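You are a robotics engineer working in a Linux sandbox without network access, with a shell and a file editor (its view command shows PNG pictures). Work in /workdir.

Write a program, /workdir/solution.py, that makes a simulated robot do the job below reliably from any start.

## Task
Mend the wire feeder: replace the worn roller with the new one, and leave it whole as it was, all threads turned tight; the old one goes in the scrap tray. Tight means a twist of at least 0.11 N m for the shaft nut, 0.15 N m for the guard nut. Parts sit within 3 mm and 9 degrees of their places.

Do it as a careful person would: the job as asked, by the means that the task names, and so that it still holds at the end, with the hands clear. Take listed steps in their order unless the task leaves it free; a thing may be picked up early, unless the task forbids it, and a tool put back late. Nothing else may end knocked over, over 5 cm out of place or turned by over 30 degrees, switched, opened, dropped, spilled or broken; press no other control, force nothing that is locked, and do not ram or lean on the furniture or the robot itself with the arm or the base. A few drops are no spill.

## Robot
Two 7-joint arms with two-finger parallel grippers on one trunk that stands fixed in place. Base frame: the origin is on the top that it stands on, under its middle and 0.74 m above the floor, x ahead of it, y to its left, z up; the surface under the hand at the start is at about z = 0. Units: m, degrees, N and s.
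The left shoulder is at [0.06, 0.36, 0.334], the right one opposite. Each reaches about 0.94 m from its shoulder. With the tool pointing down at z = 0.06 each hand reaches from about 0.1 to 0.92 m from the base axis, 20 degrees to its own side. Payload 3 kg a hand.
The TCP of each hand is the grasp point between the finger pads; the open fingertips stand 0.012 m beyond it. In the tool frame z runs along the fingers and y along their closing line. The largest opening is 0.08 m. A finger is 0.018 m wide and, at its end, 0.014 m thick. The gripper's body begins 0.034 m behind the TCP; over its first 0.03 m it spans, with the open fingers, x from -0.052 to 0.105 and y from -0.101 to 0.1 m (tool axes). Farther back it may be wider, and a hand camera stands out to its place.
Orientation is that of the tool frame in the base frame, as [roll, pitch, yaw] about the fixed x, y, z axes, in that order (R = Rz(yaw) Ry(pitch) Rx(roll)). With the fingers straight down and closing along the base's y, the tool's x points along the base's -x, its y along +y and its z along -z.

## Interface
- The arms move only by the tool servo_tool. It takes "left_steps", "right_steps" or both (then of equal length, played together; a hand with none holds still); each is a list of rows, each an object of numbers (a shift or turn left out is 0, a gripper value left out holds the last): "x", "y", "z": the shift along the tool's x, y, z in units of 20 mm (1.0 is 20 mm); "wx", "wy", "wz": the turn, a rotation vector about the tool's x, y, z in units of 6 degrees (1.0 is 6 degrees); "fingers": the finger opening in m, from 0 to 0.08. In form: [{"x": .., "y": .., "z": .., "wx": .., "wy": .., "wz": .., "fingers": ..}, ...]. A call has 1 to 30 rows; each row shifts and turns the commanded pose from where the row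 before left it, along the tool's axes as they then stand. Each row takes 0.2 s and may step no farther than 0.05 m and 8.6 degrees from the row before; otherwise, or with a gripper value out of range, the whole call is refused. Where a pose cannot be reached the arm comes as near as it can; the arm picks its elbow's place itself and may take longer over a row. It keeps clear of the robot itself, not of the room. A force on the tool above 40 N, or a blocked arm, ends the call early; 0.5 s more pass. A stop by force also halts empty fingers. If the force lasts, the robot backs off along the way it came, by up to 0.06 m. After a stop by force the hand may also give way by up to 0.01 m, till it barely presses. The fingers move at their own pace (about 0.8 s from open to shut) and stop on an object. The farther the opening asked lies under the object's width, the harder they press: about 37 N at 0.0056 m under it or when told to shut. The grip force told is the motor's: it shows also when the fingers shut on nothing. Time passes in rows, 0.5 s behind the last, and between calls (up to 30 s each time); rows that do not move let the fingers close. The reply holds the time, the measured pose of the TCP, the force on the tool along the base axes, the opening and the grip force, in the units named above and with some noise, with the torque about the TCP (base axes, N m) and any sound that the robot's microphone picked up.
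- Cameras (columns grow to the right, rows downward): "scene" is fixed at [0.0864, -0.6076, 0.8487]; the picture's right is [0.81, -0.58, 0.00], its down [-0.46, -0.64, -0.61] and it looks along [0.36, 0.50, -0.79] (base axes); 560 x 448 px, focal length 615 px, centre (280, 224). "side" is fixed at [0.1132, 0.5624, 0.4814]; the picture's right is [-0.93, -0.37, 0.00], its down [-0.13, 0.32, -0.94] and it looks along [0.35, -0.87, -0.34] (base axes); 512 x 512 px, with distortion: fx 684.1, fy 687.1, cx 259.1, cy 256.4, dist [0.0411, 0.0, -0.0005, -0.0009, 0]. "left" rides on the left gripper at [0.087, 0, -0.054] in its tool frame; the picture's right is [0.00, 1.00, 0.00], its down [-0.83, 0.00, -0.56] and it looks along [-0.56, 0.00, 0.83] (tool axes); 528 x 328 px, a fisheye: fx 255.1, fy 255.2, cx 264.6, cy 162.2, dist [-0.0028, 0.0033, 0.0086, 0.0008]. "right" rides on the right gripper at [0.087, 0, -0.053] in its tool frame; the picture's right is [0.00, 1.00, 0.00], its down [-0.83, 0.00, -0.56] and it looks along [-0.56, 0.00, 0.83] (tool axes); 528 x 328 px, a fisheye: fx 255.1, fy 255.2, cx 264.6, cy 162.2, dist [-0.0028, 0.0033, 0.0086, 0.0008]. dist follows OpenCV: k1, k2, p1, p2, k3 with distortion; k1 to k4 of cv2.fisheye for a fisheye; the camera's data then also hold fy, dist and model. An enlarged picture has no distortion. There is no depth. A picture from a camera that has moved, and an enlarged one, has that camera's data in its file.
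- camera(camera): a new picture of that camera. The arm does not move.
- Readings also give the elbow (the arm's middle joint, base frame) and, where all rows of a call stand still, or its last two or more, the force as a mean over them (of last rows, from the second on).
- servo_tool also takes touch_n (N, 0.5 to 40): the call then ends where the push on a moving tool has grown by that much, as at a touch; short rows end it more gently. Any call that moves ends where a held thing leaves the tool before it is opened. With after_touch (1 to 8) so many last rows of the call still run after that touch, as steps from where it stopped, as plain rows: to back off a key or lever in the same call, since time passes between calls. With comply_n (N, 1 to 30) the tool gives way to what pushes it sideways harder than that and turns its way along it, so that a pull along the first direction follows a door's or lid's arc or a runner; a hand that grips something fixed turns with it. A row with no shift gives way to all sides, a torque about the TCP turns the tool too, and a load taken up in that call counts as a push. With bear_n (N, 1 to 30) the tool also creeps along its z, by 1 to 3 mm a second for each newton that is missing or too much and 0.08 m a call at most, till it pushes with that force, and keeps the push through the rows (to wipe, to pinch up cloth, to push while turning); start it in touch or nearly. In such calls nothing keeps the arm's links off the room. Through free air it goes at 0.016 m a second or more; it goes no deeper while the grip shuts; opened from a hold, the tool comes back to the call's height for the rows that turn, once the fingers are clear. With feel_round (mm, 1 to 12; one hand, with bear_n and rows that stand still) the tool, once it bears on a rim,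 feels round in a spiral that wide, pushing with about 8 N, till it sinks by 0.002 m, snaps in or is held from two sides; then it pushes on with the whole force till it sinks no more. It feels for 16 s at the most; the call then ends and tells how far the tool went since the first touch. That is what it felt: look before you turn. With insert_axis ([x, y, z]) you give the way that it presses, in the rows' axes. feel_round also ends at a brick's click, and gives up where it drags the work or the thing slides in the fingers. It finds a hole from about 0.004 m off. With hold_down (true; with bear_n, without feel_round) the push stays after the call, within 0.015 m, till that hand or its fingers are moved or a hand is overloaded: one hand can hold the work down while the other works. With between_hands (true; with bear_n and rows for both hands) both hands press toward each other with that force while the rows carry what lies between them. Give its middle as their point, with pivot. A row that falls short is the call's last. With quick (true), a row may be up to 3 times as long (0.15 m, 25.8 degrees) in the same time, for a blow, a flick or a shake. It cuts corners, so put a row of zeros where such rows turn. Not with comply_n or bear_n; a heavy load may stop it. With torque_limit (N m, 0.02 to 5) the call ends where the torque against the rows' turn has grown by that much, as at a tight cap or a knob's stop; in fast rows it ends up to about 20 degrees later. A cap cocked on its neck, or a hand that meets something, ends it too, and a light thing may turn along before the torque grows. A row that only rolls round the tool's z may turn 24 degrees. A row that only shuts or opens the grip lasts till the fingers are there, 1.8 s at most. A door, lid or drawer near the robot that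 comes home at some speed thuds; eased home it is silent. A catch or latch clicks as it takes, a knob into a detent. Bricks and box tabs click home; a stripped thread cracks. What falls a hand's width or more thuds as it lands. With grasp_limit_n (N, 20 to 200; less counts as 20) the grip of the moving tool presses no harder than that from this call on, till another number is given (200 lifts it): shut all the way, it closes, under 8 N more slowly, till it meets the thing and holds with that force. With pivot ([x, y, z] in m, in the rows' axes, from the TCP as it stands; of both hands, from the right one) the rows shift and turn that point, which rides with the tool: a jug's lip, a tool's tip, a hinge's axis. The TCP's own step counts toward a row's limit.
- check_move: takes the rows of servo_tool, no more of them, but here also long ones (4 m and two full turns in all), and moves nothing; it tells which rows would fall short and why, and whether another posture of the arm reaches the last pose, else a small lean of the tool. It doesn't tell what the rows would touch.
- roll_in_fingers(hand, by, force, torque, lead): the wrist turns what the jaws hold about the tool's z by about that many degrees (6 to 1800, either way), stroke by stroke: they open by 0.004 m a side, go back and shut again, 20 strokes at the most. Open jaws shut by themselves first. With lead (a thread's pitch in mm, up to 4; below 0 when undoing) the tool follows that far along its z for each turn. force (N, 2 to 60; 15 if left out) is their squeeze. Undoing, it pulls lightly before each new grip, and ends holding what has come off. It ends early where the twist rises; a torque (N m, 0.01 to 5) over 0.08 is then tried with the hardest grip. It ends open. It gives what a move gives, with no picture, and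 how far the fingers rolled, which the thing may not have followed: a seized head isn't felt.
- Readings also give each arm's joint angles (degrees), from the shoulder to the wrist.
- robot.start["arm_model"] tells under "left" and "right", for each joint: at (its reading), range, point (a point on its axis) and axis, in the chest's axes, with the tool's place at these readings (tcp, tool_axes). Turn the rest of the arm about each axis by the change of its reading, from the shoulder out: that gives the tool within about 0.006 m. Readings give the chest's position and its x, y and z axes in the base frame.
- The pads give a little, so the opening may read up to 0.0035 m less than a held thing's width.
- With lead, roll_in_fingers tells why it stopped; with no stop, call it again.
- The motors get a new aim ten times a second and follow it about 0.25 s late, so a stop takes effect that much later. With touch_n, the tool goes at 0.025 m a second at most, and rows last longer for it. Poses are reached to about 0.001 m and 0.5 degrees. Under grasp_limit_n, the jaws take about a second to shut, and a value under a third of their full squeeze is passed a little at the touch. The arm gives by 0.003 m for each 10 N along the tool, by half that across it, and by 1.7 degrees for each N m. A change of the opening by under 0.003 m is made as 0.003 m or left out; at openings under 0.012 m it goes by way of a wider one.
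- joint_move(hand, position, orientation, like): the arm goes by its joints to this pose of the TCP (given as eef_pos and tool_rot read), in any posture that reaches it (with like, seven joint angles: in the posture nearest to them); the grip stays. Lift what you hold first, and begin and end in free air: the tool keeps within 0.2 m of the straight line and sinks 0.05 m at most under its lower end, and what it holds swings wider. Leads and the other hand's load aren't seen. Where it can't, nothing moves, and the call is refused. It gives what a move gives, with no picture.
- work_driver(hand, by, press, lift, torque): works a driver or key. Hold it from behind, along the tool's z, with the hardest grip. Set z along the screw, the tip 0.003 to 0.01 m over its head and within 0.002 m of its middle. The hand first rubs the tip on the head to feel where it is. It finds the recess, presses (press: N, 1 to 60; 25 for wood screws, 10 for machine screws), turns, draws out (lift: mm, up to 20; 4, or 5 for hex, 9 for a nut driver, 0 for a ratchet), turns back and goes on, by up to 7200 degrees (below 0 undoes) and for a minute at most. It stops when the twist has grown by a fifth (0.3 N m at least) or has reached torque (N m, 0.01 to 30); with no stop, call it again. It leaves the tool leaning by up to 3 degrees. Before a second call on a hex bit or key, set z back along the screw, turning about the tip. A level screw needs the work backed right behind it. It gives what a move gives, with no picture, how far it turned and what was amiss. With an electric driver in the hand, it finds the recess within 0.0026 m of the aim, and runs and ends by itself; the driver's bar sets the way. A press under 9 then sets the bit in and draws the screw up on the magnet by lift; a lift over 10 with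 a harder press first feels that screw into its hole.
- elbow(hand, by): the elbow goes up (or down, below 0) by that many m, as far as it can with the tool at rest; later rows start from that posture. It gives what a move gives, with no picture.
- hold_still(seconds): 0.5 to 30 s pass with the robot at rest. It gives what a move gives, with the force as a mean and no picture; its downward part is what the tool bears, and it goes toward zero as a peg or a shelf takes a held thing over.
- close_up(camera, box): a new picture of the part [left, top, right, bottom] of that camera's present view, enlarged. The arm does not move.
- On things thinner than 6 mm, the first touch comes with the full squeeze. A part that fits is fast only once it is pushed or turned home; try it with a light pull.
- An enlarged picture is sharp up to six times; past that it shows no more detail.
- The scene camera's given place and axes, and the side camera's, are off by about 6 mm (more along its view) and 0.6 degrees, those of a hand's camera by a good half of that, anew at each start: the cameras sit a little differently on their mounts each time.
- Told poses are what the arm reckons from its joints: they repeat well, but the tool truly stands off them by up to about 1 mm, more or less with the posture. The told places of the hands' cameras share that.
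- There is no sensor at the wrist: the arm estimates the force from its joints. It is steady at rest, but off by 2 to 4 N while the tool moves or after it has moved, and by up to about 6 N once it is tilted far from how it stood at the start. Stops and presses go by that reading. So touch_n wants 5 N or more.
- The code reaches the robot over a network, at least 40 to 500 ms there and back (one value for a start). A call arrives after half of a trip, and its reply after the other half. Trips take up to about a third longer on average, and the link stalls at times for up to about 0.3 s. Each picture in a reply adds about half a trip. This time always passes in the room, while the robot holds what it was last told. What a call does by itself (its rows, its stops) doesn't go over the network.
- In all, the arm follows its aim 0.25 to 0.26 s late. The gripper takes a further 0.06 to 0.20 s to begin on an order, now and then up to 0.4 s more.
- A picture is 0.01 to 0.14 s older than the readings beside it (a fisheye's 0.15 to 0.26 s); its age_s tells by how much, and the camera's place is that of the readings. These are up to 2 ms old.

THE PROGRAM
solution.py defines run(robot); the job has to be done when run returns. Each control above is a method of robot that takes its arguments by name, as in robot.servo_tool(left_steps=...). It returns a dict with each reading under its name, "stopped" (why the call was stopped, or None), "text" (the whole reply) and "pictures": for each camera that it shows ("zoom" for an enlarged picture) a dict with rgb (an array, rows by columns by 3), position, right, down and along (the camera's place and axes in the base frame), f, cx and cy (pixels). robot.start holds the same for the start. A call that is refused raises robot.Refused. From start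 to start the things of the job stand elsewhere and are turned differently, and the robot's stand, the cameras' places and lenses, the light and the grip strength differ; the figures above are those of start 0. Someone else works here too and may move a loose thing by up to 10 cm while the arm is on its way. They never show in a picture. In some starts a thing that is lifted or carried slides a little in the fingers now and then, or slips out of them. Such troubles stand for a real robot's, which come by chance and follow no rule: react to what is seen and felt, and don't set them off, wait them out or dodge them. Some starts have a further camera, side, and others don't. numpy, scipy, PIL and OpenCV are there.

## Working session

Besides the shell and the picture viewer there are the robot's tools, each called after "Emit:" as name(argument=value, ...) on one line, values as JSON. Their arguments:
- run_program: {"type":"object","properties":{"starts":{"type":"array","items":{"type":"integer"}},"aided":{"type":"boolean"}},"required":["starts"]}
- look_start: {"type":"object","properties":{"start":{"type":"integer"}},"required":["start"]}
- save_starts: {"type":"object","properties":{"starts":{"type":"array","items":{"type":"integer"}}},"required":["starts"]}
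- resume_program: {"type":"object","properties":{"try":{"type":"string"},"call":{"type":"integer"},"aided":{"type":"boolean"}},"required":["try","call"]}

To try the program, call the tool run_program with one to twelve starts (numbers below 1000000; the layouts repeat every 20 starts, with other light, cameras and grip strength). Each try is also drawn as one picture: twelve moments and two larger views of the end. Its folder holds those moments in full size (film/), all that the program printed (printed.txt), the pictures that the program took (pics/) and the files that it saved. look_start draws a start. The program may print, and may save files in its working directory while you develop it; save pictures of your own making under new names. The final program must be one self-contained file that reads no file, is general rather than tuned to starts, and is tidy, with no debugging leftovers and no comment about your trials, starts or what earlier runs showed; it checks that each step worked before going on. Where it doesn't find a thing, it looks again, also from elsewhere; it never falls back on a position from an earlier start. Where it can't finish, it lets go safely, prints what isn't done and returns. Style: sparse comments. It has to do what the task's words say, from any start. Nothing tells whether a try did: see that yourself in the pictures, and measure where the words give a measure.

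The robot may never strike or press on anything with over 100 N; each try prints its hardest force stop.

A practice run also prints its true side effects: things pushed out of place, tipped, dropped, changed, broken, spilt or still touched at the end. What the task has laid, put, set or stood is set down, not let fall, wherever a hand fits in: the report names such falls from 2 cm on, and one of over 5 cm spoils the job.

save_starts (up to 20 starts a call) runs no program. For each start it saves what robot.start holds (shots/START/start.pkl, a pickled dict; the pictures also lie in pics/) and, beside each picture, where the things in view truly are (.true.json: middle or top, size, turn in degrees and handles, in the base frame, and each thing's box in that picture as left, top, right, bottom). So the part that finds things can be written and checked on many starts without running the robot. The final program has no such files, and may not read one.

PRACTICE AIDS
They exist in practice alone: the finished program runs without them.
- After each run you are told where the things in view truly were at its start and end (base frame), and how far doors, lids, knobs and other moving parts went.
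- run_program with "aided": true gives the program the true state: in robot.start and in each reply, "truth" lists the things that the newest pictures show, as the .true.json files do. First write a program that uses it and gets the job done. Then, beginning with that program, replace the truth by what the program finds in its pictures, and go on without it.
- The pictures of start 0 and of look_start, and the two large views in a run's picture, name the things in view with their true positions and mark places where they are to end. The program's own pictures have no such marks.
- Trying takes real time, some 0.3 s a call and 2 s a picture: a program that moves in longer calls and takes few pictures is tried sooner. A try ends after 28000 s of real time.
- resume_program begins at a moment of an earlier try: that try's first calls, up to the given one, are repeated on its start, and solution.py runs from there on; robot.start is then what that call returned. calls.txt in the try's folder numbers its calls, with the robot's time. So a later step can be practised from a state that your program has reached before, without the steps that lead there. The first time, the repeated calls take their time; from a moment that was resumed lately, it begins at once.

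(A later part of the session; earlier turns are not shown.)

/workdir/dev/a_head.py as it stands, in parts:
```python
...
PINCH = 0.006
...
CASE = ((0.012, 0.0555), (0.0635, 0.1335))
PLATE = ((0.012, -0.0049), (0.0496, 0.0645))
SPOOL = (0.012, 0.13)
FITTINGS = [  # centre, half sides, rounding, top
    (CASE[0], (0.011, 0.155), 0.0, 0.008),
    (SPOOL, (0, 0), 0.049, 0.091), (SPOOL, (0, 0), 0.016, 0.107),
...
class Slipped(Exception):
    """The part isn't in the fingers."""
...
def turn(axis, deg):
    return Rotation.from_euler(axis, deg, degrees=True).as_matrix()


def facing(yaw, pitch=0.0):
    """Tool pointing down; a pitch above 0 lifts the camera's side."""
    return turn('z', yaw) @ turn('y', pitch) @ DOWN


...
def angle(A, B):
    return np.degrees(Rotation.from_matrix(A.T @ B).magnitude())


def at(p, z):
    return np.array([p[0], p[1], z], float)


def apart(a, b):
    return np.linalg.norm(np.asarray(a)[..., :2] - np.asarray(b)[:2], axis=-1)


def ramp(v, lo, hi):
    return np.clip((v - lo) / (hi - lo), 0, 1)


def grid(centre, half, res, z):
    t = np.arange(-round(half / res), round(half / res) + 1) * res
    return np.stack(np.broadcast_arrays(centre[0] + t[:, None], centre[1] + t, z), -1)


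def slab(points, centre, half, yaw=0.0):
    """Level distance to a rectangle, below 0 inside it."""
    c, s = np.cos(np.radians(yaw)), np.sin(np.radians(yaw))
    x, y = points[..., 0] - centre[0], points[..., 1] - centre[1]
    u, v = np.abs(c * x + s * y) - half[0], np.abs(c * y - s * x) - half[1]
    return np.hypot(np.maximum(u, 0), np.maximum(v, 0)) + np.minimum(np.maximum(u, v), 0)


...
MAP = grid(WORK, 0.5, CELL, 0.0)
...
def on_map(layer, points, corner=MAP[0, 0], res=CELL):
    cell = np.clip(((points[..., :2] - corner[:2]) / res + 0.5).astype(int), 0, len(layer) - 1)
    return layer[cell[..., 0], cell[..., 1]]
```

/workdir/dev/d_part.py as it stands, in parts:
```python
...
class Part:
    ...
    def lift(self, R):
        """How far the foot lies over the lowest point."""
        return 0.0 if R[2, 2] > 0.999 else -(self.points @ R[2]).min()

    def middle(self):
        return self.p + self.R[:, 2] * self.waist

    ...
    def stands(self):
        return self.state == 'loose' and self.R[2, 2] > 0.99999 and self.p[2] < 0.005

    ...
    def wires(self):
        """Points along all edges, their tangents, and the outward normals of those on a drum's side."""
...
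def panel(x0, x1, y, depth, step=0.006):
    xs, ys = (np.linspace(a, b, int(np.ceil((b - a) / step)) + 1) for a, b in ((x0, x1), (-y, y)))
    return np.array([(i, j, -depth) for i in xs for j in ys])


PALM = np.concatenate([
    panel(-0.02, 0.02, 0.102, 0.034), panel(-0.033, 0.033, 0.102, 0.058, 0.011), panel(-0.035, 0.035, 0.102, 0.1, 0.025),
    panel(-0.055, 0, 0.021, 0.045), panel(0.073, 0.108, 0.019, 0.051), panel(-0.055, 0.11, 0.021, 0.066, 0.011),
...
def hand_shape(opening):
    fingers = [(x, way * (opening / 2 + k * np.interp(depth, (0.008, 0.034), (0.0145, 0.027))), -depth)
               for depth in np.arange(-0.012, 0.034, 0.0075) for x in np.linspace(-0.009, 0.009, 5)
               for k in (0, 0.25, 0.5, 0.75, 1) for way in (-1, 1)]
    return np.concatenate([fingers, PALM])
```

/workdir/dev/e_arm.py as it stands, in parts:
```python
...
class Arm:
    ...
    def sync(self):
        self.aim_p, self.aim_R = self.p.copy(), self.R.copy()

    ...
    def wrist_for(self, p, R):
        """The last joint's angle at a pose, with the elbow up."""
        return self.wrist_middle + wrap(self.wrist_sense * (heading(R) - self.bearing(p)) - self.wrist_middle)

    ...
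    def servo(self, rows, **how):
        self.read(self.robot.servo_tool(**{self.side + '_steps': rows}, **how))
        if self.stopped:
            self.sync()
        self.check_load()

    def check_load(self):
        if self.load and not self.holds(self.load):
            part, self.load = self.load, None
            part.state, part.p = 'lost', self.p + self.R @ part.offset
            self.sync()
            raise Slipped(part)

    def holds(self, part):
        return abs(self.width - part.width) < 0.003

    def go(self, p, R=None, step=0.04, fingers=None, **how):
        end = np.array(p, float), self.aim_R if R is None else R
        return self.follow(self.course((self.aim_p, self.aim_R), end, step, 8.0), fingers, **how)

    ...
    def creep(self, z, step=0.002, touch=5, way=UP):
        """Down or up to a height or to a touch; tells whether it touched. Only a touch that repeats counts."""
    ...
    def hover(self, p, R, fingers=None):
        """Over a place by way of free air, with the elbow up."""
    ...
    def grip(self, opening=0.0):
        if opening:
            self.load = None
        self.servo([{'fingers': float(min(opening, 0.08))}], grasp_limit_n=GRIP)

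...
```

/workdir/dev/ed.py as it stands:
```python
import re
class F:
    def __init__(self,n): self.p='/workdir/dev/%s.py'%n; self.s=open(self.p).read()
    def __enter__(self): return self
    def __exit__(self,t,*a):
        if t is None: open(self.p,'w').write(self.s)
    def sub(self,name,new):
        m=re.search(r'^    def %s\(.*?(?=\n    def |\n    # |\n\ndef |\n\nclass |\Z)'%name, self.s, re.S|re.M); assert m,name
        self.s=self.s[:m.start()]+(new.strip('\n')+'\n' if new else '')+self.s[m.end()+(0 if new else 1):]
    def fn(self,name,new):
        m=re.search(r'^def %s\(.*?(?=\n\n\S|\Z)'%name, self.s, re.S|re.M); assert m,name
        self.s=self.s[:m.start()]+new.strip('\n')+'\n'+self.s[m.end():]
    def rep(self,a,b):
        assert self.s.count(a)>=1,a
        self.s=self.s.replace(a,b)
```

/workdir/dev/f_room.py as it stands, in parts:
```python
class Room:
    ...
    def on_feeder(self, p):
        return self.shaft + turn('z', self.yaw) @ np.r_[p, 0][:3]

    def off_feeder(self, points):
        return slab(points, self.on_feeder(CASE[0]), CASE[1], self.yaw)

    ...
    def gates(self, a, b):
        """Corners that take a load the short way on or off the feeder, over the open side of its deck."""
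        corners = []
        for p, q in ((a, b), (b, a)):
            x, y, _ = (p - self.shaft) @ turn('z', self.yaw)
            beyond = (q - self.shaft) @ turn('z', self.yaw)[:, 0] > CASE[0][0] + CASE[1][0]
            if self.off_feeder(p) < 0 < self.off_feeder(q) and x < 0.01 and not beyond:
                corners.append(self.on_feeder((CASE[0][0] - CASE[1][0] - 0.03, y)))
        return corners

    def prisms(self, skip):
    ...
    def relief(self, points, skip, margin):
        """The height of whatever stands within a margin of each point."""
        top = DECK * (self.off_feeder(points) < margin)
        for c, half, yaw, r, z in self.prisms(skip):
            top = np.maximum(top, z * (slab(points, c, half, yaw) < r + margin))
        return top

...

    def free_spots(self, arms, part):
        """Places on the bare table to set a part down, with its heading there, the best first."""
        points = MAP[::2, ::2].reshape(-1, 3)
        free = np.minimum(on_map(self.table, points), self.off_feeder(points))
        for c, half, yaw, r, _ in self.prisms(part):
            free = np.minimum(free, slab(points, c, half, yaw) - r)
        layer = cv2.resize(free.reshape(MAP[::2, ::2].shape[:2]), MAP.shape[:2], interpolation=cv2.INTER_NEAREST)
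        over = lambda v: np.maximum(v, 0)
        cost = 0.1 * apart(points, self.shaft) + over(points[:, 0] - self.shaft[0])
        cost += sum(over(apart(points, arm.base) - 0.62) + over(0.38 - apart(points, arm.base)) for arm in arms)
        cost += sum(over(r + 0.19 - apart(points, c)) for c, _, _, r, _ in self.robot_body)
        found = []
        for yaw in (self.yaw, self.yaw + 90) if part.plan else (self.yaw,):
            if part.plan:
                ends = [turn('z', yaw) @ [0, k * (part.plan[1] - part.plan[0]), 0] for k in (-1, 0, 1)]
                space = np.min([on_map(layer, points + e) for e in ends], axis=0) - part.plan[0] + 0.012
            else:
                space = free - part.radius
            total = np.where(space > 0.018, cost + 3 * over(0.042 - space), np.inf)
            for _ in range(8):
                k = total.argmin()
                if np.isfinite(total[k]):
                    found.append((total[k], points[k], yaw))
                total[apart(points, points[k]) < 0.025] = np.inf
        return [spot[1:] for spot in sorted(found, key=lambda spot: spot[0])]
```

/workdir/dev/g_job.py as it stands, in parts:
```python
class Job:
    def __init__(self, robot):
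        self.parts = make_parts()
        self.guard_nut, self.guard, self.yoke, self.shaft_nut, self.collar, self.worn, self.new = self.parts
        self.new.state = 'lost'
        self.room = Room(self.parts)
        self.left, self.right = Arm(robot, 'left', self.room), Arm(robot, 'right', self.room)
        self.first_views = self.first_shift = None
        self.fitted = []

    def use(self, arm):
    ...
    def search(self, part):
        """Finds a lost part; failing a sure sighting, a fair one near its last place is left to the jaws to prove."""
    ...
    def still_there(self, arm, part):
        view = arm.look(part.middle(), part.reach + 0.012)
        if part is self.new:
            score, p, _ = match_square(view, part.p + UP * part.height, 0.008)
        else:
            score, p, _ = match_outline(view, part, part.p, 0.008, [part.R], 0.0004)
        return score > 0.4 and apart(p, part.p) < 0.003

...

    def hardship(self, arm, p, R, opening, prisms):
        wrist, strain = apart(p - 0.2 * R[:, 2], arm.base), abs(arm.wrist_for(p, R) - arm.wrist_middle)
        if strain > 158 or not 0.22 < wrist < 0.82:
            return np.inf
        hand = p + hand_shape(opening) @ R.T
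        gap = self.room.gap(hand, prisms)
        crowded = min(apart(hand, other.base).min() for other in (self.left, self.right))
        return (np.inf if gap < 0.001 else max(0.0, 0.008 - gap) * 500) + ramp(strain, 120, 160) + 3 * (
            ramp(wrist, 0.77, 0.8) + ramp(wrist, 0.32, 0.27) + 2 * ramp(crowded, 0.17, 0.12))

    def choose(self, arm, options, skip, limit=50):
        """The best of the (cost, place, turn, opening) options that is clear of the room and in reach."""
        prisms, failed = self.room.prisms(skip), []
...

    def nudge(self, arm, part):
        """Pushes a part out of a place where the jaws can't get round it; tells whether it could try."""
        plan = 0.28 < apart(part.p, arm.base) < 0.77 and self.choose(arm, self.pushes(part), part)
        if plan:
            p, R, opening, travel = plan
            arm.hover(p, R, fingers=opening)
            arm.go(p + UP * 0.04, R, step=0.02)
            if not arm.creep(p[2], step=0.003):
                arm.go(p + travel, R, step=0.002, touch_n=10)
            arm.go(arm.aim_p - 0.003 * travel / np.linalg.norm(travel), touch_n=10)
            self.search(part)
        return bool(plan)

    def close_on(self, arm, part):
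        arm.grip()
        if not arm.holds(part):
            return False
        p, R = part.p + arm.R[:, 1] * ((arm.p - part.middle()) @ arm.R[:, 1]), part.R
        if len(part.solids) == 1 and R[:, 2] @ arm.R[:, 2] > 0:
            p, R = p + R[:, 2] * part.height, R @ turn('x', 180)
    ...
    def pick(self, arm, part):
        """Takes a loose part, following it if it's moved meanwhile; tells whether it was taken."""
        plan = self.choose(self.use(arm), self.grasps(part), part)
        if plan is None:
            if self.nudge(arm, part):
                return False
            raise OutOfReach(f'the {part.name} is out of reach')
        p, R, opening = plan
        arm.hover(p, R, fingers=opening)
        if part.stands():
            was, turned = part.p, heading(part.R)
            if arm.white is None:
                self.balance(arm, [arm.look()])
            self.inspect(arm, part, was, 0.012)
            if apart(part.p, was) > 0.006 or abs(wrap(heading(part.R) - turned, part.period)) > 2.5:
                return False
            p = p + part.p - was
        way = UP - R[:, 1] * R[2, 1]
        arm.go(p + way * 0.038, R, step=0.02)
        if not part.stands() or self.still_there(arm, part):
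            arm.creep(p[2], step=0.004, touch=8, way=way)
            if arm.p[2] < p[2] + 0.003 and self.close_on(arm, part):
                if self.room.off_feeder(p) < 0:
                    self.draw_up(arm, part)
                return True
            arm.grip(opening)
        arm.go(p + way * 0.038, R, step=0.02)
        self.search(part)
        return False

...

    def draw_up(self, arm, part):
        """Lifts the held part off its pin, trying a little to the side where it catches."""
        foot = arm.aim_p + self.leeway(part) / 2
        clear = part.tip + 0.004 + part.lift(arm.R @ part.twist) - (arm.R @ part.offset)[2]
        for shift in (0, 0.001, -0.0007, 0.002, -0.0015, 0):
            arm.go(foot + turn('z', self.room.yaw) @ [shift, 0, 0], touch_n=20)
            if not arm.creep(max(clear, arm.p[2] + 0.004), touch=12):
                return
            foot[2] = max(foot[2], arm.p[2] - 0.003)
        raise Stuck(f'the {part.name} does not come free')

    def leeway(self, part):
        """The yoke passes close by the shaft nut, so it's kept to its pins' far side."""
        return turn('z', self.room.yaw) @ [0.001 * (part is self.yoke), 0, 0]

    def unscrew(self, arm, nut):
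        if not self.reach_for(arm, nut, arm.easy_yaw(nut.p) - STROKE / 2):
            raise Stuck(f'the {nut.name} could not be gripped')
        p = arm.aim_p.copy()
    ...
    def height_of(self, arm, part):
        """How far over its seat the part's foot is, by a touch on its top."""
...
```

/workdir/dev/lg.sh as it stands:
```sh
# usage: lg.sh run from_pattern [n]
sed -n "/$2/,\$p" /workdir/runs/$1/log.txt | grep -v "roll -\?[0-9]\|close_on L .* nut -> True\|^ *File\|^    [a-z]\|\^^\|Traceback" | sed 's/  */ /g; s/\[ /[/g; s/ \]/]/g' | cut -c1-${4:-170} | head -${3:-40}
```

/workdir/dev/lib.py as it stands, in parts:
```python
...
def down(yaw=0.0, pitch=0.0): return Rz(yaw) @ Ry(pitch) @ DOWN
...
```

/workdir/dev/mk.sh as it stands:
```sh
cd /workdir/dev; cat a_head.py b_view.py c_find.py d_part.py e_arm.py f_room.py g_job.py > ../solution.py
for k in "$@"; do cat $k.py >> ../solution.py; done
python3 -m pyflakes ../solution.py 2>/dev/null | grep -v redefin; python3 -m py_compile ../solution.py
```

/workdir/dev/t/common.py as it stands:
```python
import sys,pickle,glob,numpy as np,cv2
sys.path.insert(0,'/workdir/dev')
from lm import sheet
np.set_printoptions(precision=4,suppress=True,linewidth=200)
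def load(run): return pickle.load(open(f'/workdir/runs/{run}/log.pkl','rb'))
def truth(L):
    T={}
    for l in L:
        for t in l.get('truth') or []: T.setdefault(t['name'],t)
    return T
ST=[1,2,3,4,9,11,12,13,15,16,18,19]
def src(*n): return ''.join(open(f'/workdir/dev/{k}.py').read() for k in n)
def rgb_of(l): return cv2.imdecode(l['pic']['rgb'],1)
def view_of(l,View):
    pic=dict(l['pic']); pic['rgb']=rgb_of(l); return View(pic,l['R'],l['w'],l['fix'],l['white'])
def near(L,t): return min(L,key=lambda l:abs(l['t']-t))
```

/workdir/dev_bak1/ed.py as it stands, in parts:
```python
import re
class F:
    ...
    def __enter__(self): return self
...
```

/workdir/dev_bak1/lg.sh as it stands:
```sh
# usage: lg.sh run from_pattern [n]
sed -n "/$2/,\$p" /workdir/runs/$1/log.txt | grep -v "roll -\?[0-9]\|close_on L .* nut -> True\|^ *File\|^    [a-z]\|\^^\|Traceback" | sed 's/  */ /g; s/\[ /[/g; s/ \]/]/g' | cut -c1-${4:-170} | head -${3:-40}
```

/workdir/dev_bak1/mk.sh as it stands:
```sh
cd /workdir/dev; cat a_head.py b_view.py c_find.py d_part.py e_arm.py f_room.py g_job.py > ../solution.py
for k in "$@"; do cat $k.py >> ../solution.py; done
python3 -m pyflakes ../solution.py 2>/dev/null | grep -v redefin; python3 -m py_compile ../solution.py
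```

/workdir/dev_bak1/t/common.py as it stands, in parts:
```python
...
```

View /workdir/m1.png

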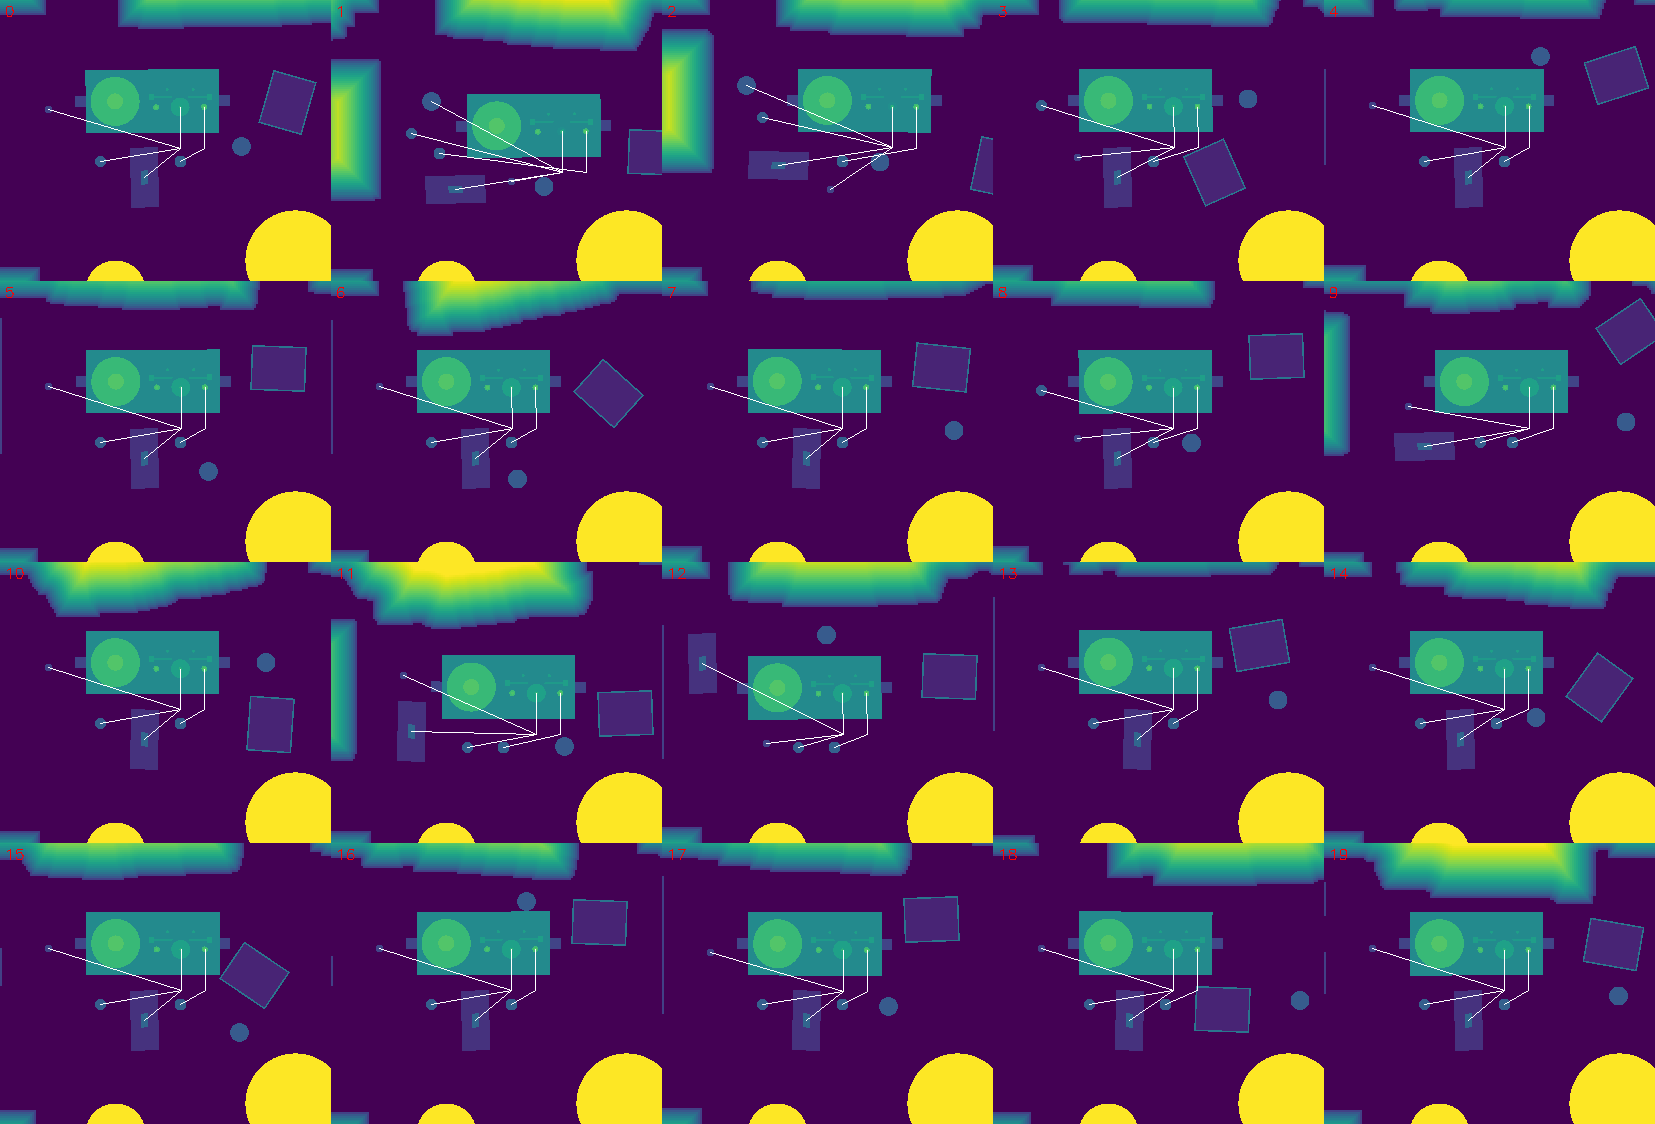

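```bash
cd /workdir; cat dev/t/gmap.py | head -50; cat dev/t/rooms.py | head -30; ls runs | tail -30
```

```text
import sys, pickle; sys.path.insert(0, '/workdir')
import numpy as np, importlib.util
src = ''.join(open('/workdir/dev/%s.py' % n).read() for n in 'a_head b_view c_find d_part e_arm f_room g_job'.split())
exec(src)
from multiprocessing import Pool
class Fake:
    Refused = Exception
    start = pickle.load(open('/workdir/shots/0/start.pkl', 'rb'))
    def check_move(self, **k): return {'text': ''}
def make(shaft=(0.368, -0.13, 0)):
    j = Job(Fake()); r = j.room
    r.shaft, r.yaw, r.tray, r.tray_yaw = np.array(shaft), 0.0, np.array([0.4, -0.4, 0]), 0.0
    r.unknown = np.zeros(MAP.shape[:2]); r.table = np.ones(MAP.shape[:2])
    return j
def one(a):
    name, how, x, y = a
    j = make(); r = j.room
    k = [p.name for p in j.parts].index(name); part = j.parts[k]
    for i, p in enumerate(j.parts[:-1]):
        j.seated(p)
        if i <= k: p.state = 'lost'
    rng = np.random.default_rng(x * 1000 + y + 100000)
    R = turn('z', rng.uniform(0, 360)) @ turn('x', how)
    c = r.shaft + [x / 1e3, y / 1e3, 0]
    foot = at(c - R[:, 2] * part.height / 2, DECK + part.lift(R))
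    pts = foot + part.wires[0] @ R.T
    if (r.relief(pts, part, 0.0) > pts[:, 2] + 0.001).any(): return '#'
    part.lay(foot, R)
    if j.choose(j.left, j.grasps(part), part): return '.'
    if j.choose(j.left, j.pushes(part), part): return 'd'
    return 'X'
if __name__ == '__main__':
    cases = [c.split(':') for c in sys.argv[1:]]
    xs, ys = range(-45, 70, 9), range(-70, 85, 13)
    with Pool(2) as pool:
        maps = [np.array(pool.map(one, [(n.replace('_', ' '), int(h), x, y) for y in ys for x in xs])).reshape(len(ys), -1) for n, h in cases]
    print('   '.join('%-13s' % ':'.join(c) for c in cases))
    for i in range(len(ys))[::-1]: print('   '.join(''.join(m[i]) for m in maps), ys[i])
    print('   '.join('%-13s' % ('%.2f %.2f' % ((m == 'X').sum() / (m != '#').sum(), (m == 'd').sum() / (m != '#').sum())) for m in maps))
import sys, re, pickle, glob; sys.path.insert(0, '/workdir/dev/t')
from common import *
exec(src(*'a_head b_view c_find d_part e_arm f_room g_job'.split()))
out = {}
for d in sorted(glob.glob('/workdir/runs/04[02]_start*')):
    run = d.split('/')[-1]; s = int(run.split('start')[1]) % 20
    if s in out: continue
    L = load(run); end = open(d + '/log.txt').read().split(' end ')[-1]
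    v = [float(x) for x in re.findall(r'-?[\d.]+(?:e-?\d+)?', end)]
    views = []
    for l in L[:3]:
        l = dict(l, fix=L[7]['fix'], white=L[7]['white']); views.append(view_of(l, View))
    room = Room([]); room.shaft, room.yaw = np.array(v[:3]) / 1e3, v[3]
    _, room.tray, room.tray_yaw = find_tray(views, WORK, 0.35)
    room.chart(table_map(views))
    out[s] = dict(room.__dict__, new=L[7]['truth']['new roller']['c'])
pickle.dump(out, open('/workdir/dev/t/rooms.pkl', 'wb')); print(sorted(out))
035_start236
036_start221
037_start221
038_start222
039_start222
040_start240
040_start241
040_start242
040_start243
040_start244
040_start245
040_start246
040_start247
040_start248
040_start249
040_start250
040_start251
041_start222
042_start252
042_start253
042_start254
042_start255
042_start256
042_start257
042_start258
042_start259
042_start260
042_start261
042_start262
042_start263
```

```bash
cd /workdir; cp -r dev /tmp/dev_bak2; cat > /tmp/e1.py <<'E'
import sys; sys.path.insert(0,'/workdir/dev')
from ed import F
with F('f_room') as f:
    f.sub('free_spots', '''
    def free_spots(self, arms, part):
        """Places on the bare table to set a part down, with its heading there, the best first."""
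        free = np.minimum(self.table, self.off_feeder(MAP))
        for c, half, yaw, r, _ in self.prisms(part):
            free = np.minimum(free, slab(MAP, c, half, yaw) - r)
        points = MAP[::2, ::2].reshape(-1, 3)
        over = lambda v: np.maximum(v, 0)
        way = np.linspace(self.on_feeder((GATE, 0)), points, 12)
        cost = 0.15 * apart(points, self.shaft) + over(0.025 - self.off_feeder(way)).max(0)
        cost += 0.5 * over(0.015 - on_map(free, way)).max(0)
        cost += sum(over(apart(points, arm.base) - 0.62) + over(0.33 - apart(points, arm.base)) for arm in arms)
        cost += sum(over(r + 0.12 - apart(points, c)) for c, _, _, r, _ in self.robot_body)
        found = []
        for yaw in (self.yaw, self.yaw + 90) if part.plan else (self.yaw,):
            width, length = part.plan or (part.radius, part.radius)
            spine = points + np.linspace(-1, 1, 3)[:, None, None] * (turn('z', yaw) @ [0, length - width, 0])
            space = on_map(free, spine).min(0) - width + 0.012 * bool(part.plan)
            total = cost + 2 * over(0.04 - space) + 0.5 * over(0.075 + width - self.off_feeder(spine).min(0))
            total[space < 0.018] = np.inf
            for _ in range(8):
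                k = total.argmin()
                if np.isfinite(total[k]):
                    found.append((total[k], points[k], yaw))
                total[apart(points, points[k]) < 0.025] = np.inf
        return [spot[1:] for spot in sorted(found, key=lambda spot: spot[0])]
''')
    f.rep("self.on_feeder((CASE[0][0] - CASE[1][0] - 0.03, y))", "self.on_feeder((GATE, y))")
with F('a_head') as f:
    f.rep("SPOOL = (0.012, 0.13)\n", "SPOOL = (0.012, 0.13)\nGATE = -0.0815\n")
E
python3 /tmp/e1.py; time python3 dev/t/spots.py
```

```text
real	0m12.727s
user	0m11.920s
sys	0m0.854s
```

View /workdir/m1.png

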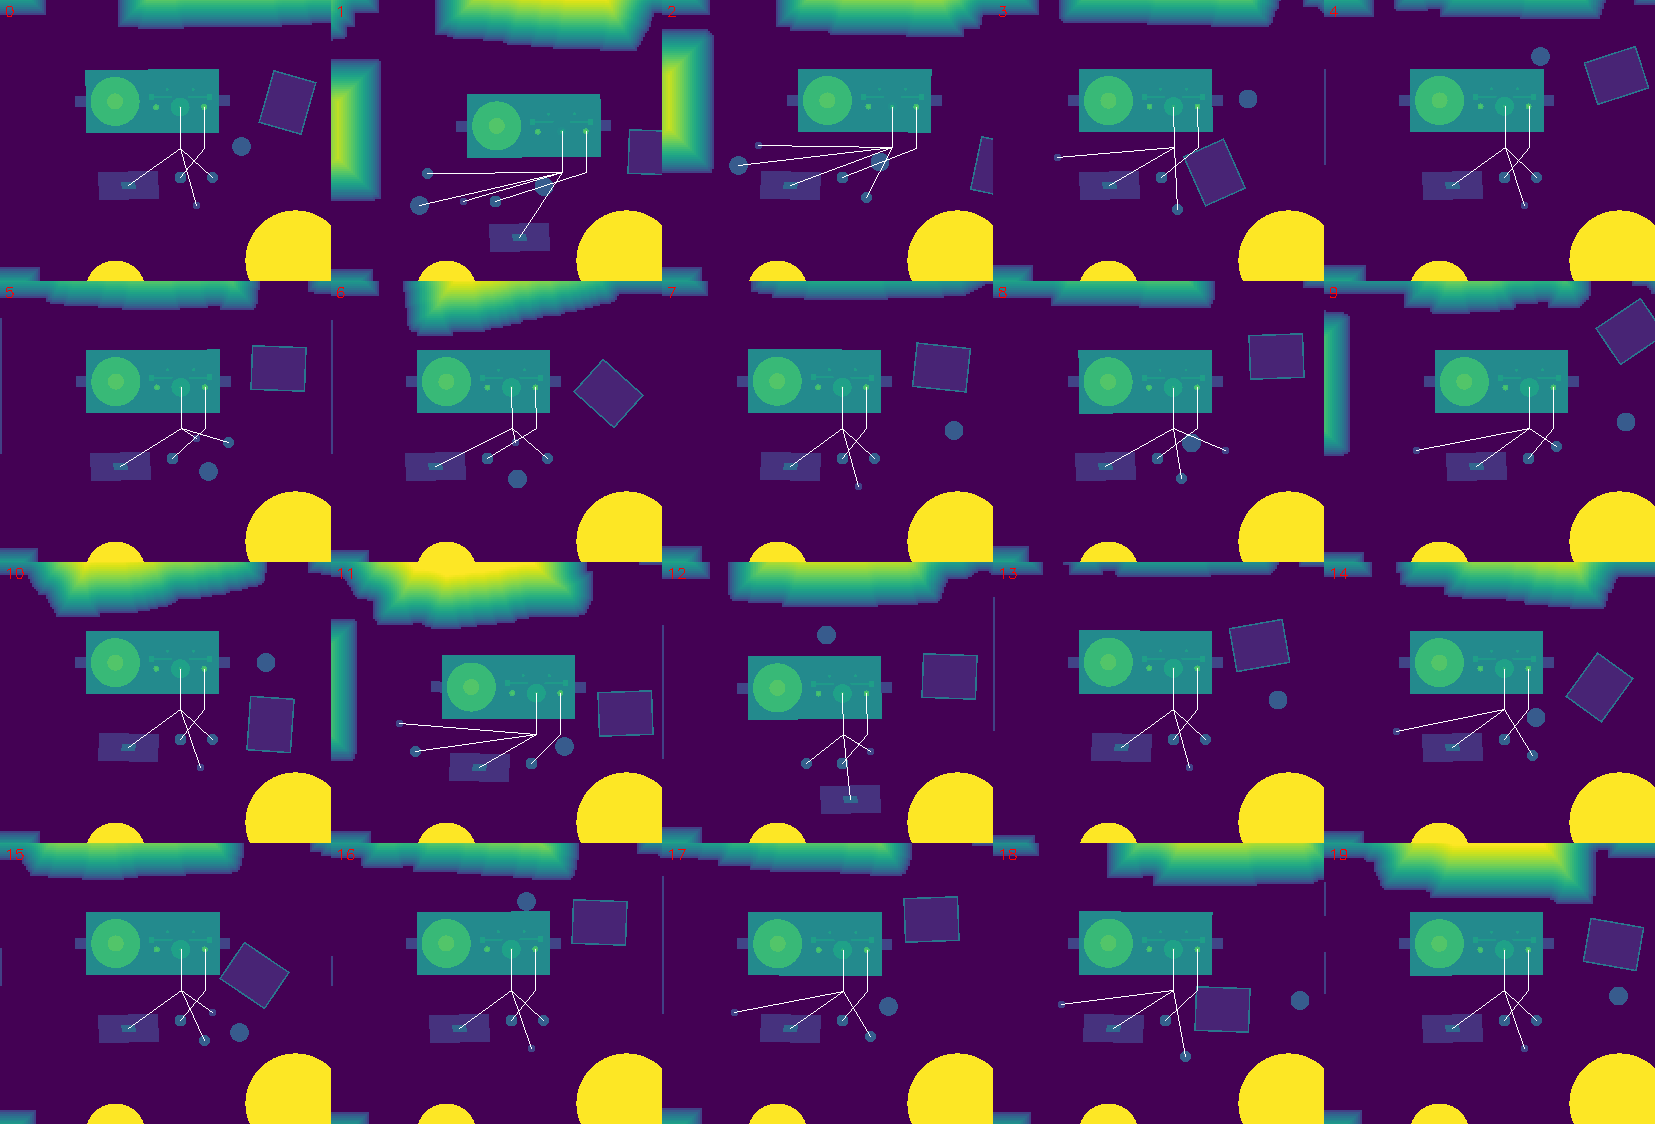

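```bash
cd /workdir; cat > /tmp/e1.py <<'E'
import sys; sys.path.insert(0,'/workdir/dev')
from ed import F
with F('f_room') as f:
    f.rep("cost += sum(over(r + 0.12 - apart(points, c)) for c, _, _, r, _ in self.robot_body)",
          "cost += sum(over(r + 0.13 - apart(points, c)) for c, _, _, r, _ in self.robot_body) + over(0.18 - points[:, 0])")
    f.rep("cost = 0.15 * apart(points, self.shaft) + over(0.025 - self.off_feeder(way)).max(0)", "cost = 0.12 * apart(points, self.shaft) + over(0.02 - self.off_feeder(way)).max(0)")
    f.rep("0.5 * over(0.075 + width - self.off_feeder(spine).min(0))", "0.6 * over(0.095 - self.off_feeder(spine).min(0))")
E
python3 /tmp/e1.py; time python3 dev/t/spots.py
```

```text
real	0m13.017s
user	0m12.074s
sys	0m0.786s
```

View /workdir/m1.png

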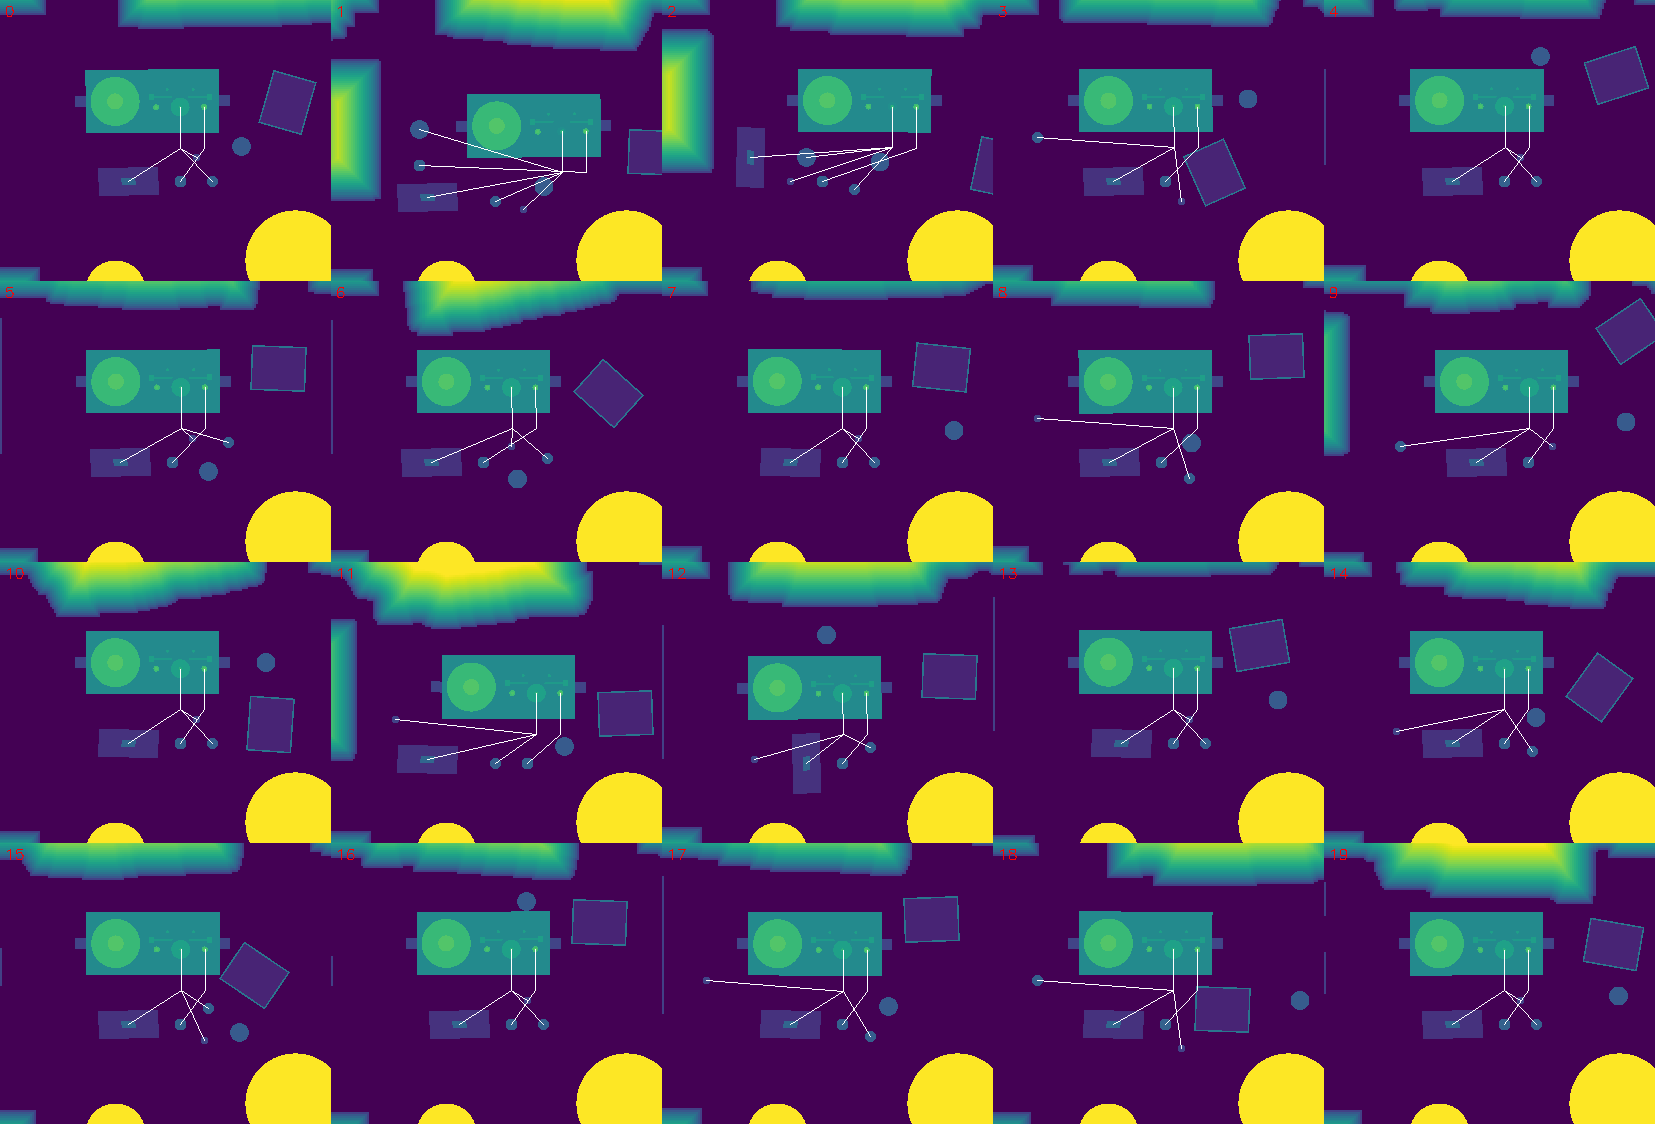

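```bash
cd /workdir; cat > /tmp/e1.py <<'E'
import sys; sys.path.insert(0,'/workdir/dev')
from ed import F
with F('f_room') as f:
    f.rep("over(0.18 - points[:, 0])", "over(0.175 - points[:, 0])")
    f.rep("0.6 * over(0.095 - self.off_feeder(spine).min(0))", "over(0.09 - self.off_feeder(spine).min(0))")
    f.rep("0.5 * over(0.015 - on_map(free, way)).max(0)", "0.5 * over(0.012 - on_map(free, way)).max(0)")
E
python3 /tmp/e1.py; time python3 dev/t/spots.py; python3 -c "
import cv2; im=cv2.imread('/workdir/m1.png'); cv2.imwrite('/workdir/m1.png', cv2.resize(im,None,fx=.7,fy=.7,interpolation=cv2.INTER_AREA))"
```

```text
real	0m13.864s
user	0m12.941s
sys	0m0.812s
```

View /workdir/m1.png

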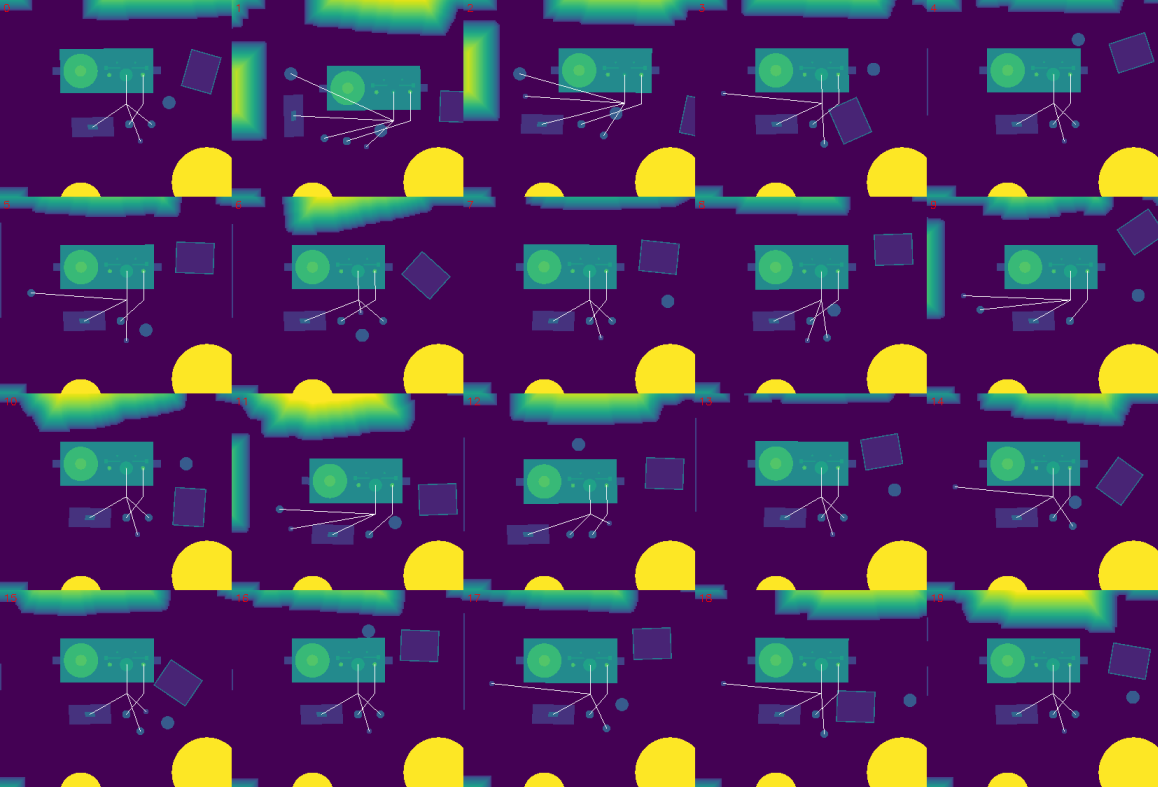

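```bash
cd /workdir; grep -n "INJECT\|SLIP\|Stuck" runs/042_start263/log.txt | head; bash dev/lg.sh 042_start263 "INJECT yoke" 45 190
```

```text
54: 232.4     INJECT yoke [ 396.3 -130.5   99.3]
55: 234.3     SLIP yoke [ 395.4 -130.5   64. ]
99:    raise Stuck(f'the {part.name} does not come free')
100:<run_path>.Stuck: the yoke does not come free
 232.4 INJECT yoke [396.3 -130.5 99.3]
 234.3 SLIP yoke [395.4 -130.5 64.]
 234.3 > search yoke #113
 234.3 > locate yoke [380.3 -135.4 0.] 0.0700 #113
 249.6 swing_to [380.3 -95.4 319.4] y-90/p0 -> True | tcp [381.3 -95.7 319.9] F [0.7 0.4 -2.5] w 0.0796
 266.2 fit_pose 3 views 0.56 [395. -130.9 65.5] t9 true [394 -130 66] y-90.0 t5
 266.2 locate -> (0.1022 [397.2 -130.4 50.2] y-180/p-171) | est [395.4 -130.5 64.] -0 t0 lost true [394 -130 66] y-90.0 t5
 266.2 > remove yoke #132
 298.4 swing_to [400. 360. 420.] y-90/p0 -> True | tcp [400.1 360.8 419.4] F [0.3 0.8 0.] w 0.0796
 298.4 > pick R yoke #136
 298.4 choose R [96] yoke -> ([392.7 -131.5 84.8] y-180/p3 0.0800)
 311.6 swing_to [392.7 -131.5 230.6] y-180/p3 -> True | tcp [393.2 -131.1 230.8] F [-1.5 2.4 0.3] w 0.0796
 317.5 creep 0.0848 -> False | tcp [392.8 -131.6 84.8] F [0. 3.6 1.8] w 0.0796
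 319.5 close_on R yoke -> True | tcp [392.4 -131. 84.9] F [-0.5 4.2 0.7] w 0.0695 | est [397.2 -130.4 50.2] -180 t9 held true [394 -130 66] y-90.0 t5
 322.2 creep 0.1105 -> True | tcp [392.4 -131. 84.8] F [-0.1 5.5 0.1] w 0.0695
 324.9 creep 0.1105 -> True | tcp [392.8 -131. 84.7] F [-4. 3.9 1.1] w 0.0695
 327.7 creep 0.1105 -> True | tcp [392.7 -131.2 84.5] F [-1. 5.8 0.] w 0.0695
 330.5 creep 0.1105 -> True | tcp [393.1 -131.1 84.7] F [-0.4 3.4 -0.1] w 0.0695
 333.2 creep 0.1105 -> True | tcp [392.6 -131. 84.9] F [2.5 4.4 -0.3] w 0.0695
 335.9 creep 0.1105 -> True | tcp [392.7 -131.1 84.9] F [0.9 3.4 -0.1] w 0.0695
<run_path>.Stuck: the yoke does not come free

 340.5 creep 0.0140 -> True | tcp [392.9 -130.8 81.6] F [0.4 4.5 -0.5] w 0.0695
 352.7 end [368.3 -130.5 0.] -0.011568951708381915
```

```bash
cd /workdir; cat > /tmp/e1.py <<'E'
import sys; sys.path.insert(0,'/workdir/dev')
from ed import F
with F('d_part') as f:
    f.rep("panel(-0.02, 0.02, 0.102, 0.034), panel(-0.033, 0.033, 0.102, 0.058, 0.011), panel(-0.035, 0.035, 0.102, 0.1, 0.025),",
          "panel(-0.024, 0.024, 0.102, 0.034), panel(-0.031, 0.031, 0.102, 0.04, 0.009), panel(-0.035, 0.035, 0.102, 0.058, 0.011),\n    panel(-0.036, 0.036, 0.102, 0.1, 0.025),")
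with F('e_arm') as f:
    f.sub('check_load', '''
    def check_load(self):
        part = self.load
        if part and not self.holds(part):
            part.state, part.p = 'lost', self.p + self.R @ part.offset
            self.sync()
            self.grip(part.width + 0.008)
            raise Slipped(part)
''')
with F('g_job') as f:
    f.rep("        self.fitted = []\n", "        self.fitted, self.tried = [], []\n")
    f.sub('hardship', '''
    def hardship(self, arm, p, R, opening, prisms):
        wrist, strain = apart(p - 0.2 * R[:, 2], arm.base), abs(arm.wrist_for(p, R) - arm.wrist_middle)
        if strain > 158 or not 0.22 < wrist < 0.82:
            return np.inf
        hand = p + hand_shape(opening) @ R.T
        gap = self.room.gap(hand, prisms)
        crowded = min(apart(hand, other.base).min() for other in (self.left, self.right))
        repeats = sum(np.linalg.norm(p - q) < 0.008 and angle(R, S) < 14 for q, S in self.tried)
        return (np.inf if gap < 0.001 else max(0.0, 0.008 - gap) * 500) + ramp(strain, 120, 160) + 3 * (
            ramp(wrist, 0.77, 0.8) + ramp(wrist, 0.32, 0.27) + 2 * ramp(crowded, 0.17, 0.12) + repeats)
''')
    f.sub('pushes', '''
    def shoves(self, part):
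        """Ways to push a part, or drag it by its ends, toward open space on its own level."""
        room, options = self.room, []
        points, prisms = part.p + part.wires[0, ::3] @ part.R.T, room.prisms(part)
        centre, low = points.mean(0), points[:, 2].min()
        around = grid(centre, 0.13, 0.001, 0)
        heights = room.relief(around, part, -0.001)
        under = lambda q: on_map(heights, q, around[0, 0], 0.001)
        drags = []
        if abs(part.R[2, 2]) < 0.5 and not part.plan:
            for yaw, pitch in product((90, 270), range(-48, 49, 12)):
                R = facing(yaw + np.degrees(np.arctan2(part.R[1, 2], part.R[0, 2])), pitch)
                span = points @ R[:, 1]
                p = centre + R[:, 1] * ((span.max() + span.min()) / 2 - centre @ R[:, 1]) - PINCH * R[:, 2]
                p[2] = max(p[2], low + 0.002 - (hand_shape(0.0) @ R[2]).min())
                drags.append((abs(pitch) / 24 - 1, p, R, np.ptp(span) + 0.008))
        for way, length in product(range(0, 360, 20), (0.015, 0.03, 0.05)):
            d = turn('z', way)[:, 0]
            swept, end = points + np.linspace(0.004, length, 6)[:, None, None] * d, centre + length * d
            if (under(swept) > swept[..., 2] + 0.003).any() or under(end + 0.012 * d) < low - 0.012:
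                continue
            if on_map(room.table, end) < part.radius + 0.01:
                continue
            crowd = np.mean(under(grid(end, part.radius + 0.018, 0.003, 0)) > low + 0.004)
            pushes = []
            for yaw, pitch in product(range(way, way + 360, 90), (0, 24, -24)):
                R = facing(yaw, pitch)
                hand = hand_shape(0.0) @ R.T
                z = max(low + 0.002, centre[2] - 0.004) - hand[:, 2].min()
                front = (hand[z + hand[:, 2] < points[:, 2].max() + 0.002] @ d).max()
                pushes.append((abs(pitch) / 24, at(centre + d * (((points - centre) @ d).min() - front - 0.003), z), R, 0.0))
            for cost, p, R, opening in pushes + drags:
                travel, hand = d * (length + 0.003), p + hand_shape(opening) @ R.T
                if all(room.gap(hand + k * travel, prisms) > 0.001 for k in (0, 0.5, 1)):
                    options.append((cost + 40 * crowd + 10 * length, p, R, opening, travel))
        return options
''')
    f.sub('nudge', '''
    def nudge(self, arm, part):
        """Moves a part out of a place where the jaws can't get round it; tells whether it could try."""
        plan = 0.28 < apart(part.p, arm.base) < 0.77 and self.choose(arm, self.shoves(part), part)
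        if not plan:
            return False
        p, R, opening, travel = plan
        self.tried.append((p, R))
        arm.hover(p, R, fingers=opening)
        if not arm.creep(p[2], step=0.004, touch=8):
            arm.grip()
            arm.go(p + travel, R, step=0.002, touch_n=10)
            if opening:
                arm.grip(opening)
            else:
                arm.go(arm.aim_p - 0.003 * travel / np.linalg.norm(travel), touch_n=10)
        self.search(part)
        return True
''')
    f.rep("""        arm.go(p + way * 0.038, R, step=0.02)
        if not part.stands() or self.still_there(arm, part):
""", """        arm.go(p + way * (0.038 if part.stands() else 0.06), R, step=0.02)
        if not part.stands() or self.still_there(arm, part):
""")
    f.rep("""            arm.grip(opening)
        arm.go(p + way * 0.038, R, step=0.02)
""", """            self.tried.append((p, R))
            arm.grip(opening)
        arm.creep(p[2] + 0.038, step=0.005, touch=15, way=way)
""")
    f.sub('draw_up', '''
    def draw_up(self, arm, part):
        """Lifts the held part off its pin, a little to the side where it catches. One that jams is pressed back down."""
        foot, low = arm.aim_p + self.leeway(part) / 2, arm.p[2] - 0.012
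        clear = part.tip + 0.004 + part.lift(arm.R @ part.twist) - (arm.R @ part.offset)[2]
        for shift in (0, 0.001, -0.0007, 0.002, -0.0015, 0):
            arm.go(foot + turn('z', self.room.yaw) @ [shift, 0, 0], touch_n=20)
            if not arm.creep(max(clear, arm.p[2] + 0.004), touch=12):
                return
            foot[2] = max(foot[2], arm.p[2] - 0.003)
        self.tried.append((arm.p, arm.R))
        arm.creep(low, touch=10)
        arm.grip(part.width + 0.008)
        part.state = 'lost'
        if apart(part.middle(), self.room.on_feeder(part.seat)) < 0.006:
            self.height_of(arm, part)
        raise Slipped(part)
''')
E
python3 /tmp/e1.py; sed -i 's/j.pushes(part)/j.shoves(part)/' dev/t/gmap.py; bash dev/mk.sh z_dbg y_drop; grep -n "height_of" -A12 dev/g_job.py | sed -n 1,5p
```

```text
494:            self.height_of(arm, part)
495-        raise Slipped(part)
496-
497-    def leeway(self, part):
498-        """The yoke passes close by the shaft nut, so it's kept to its pins' far side."""
```

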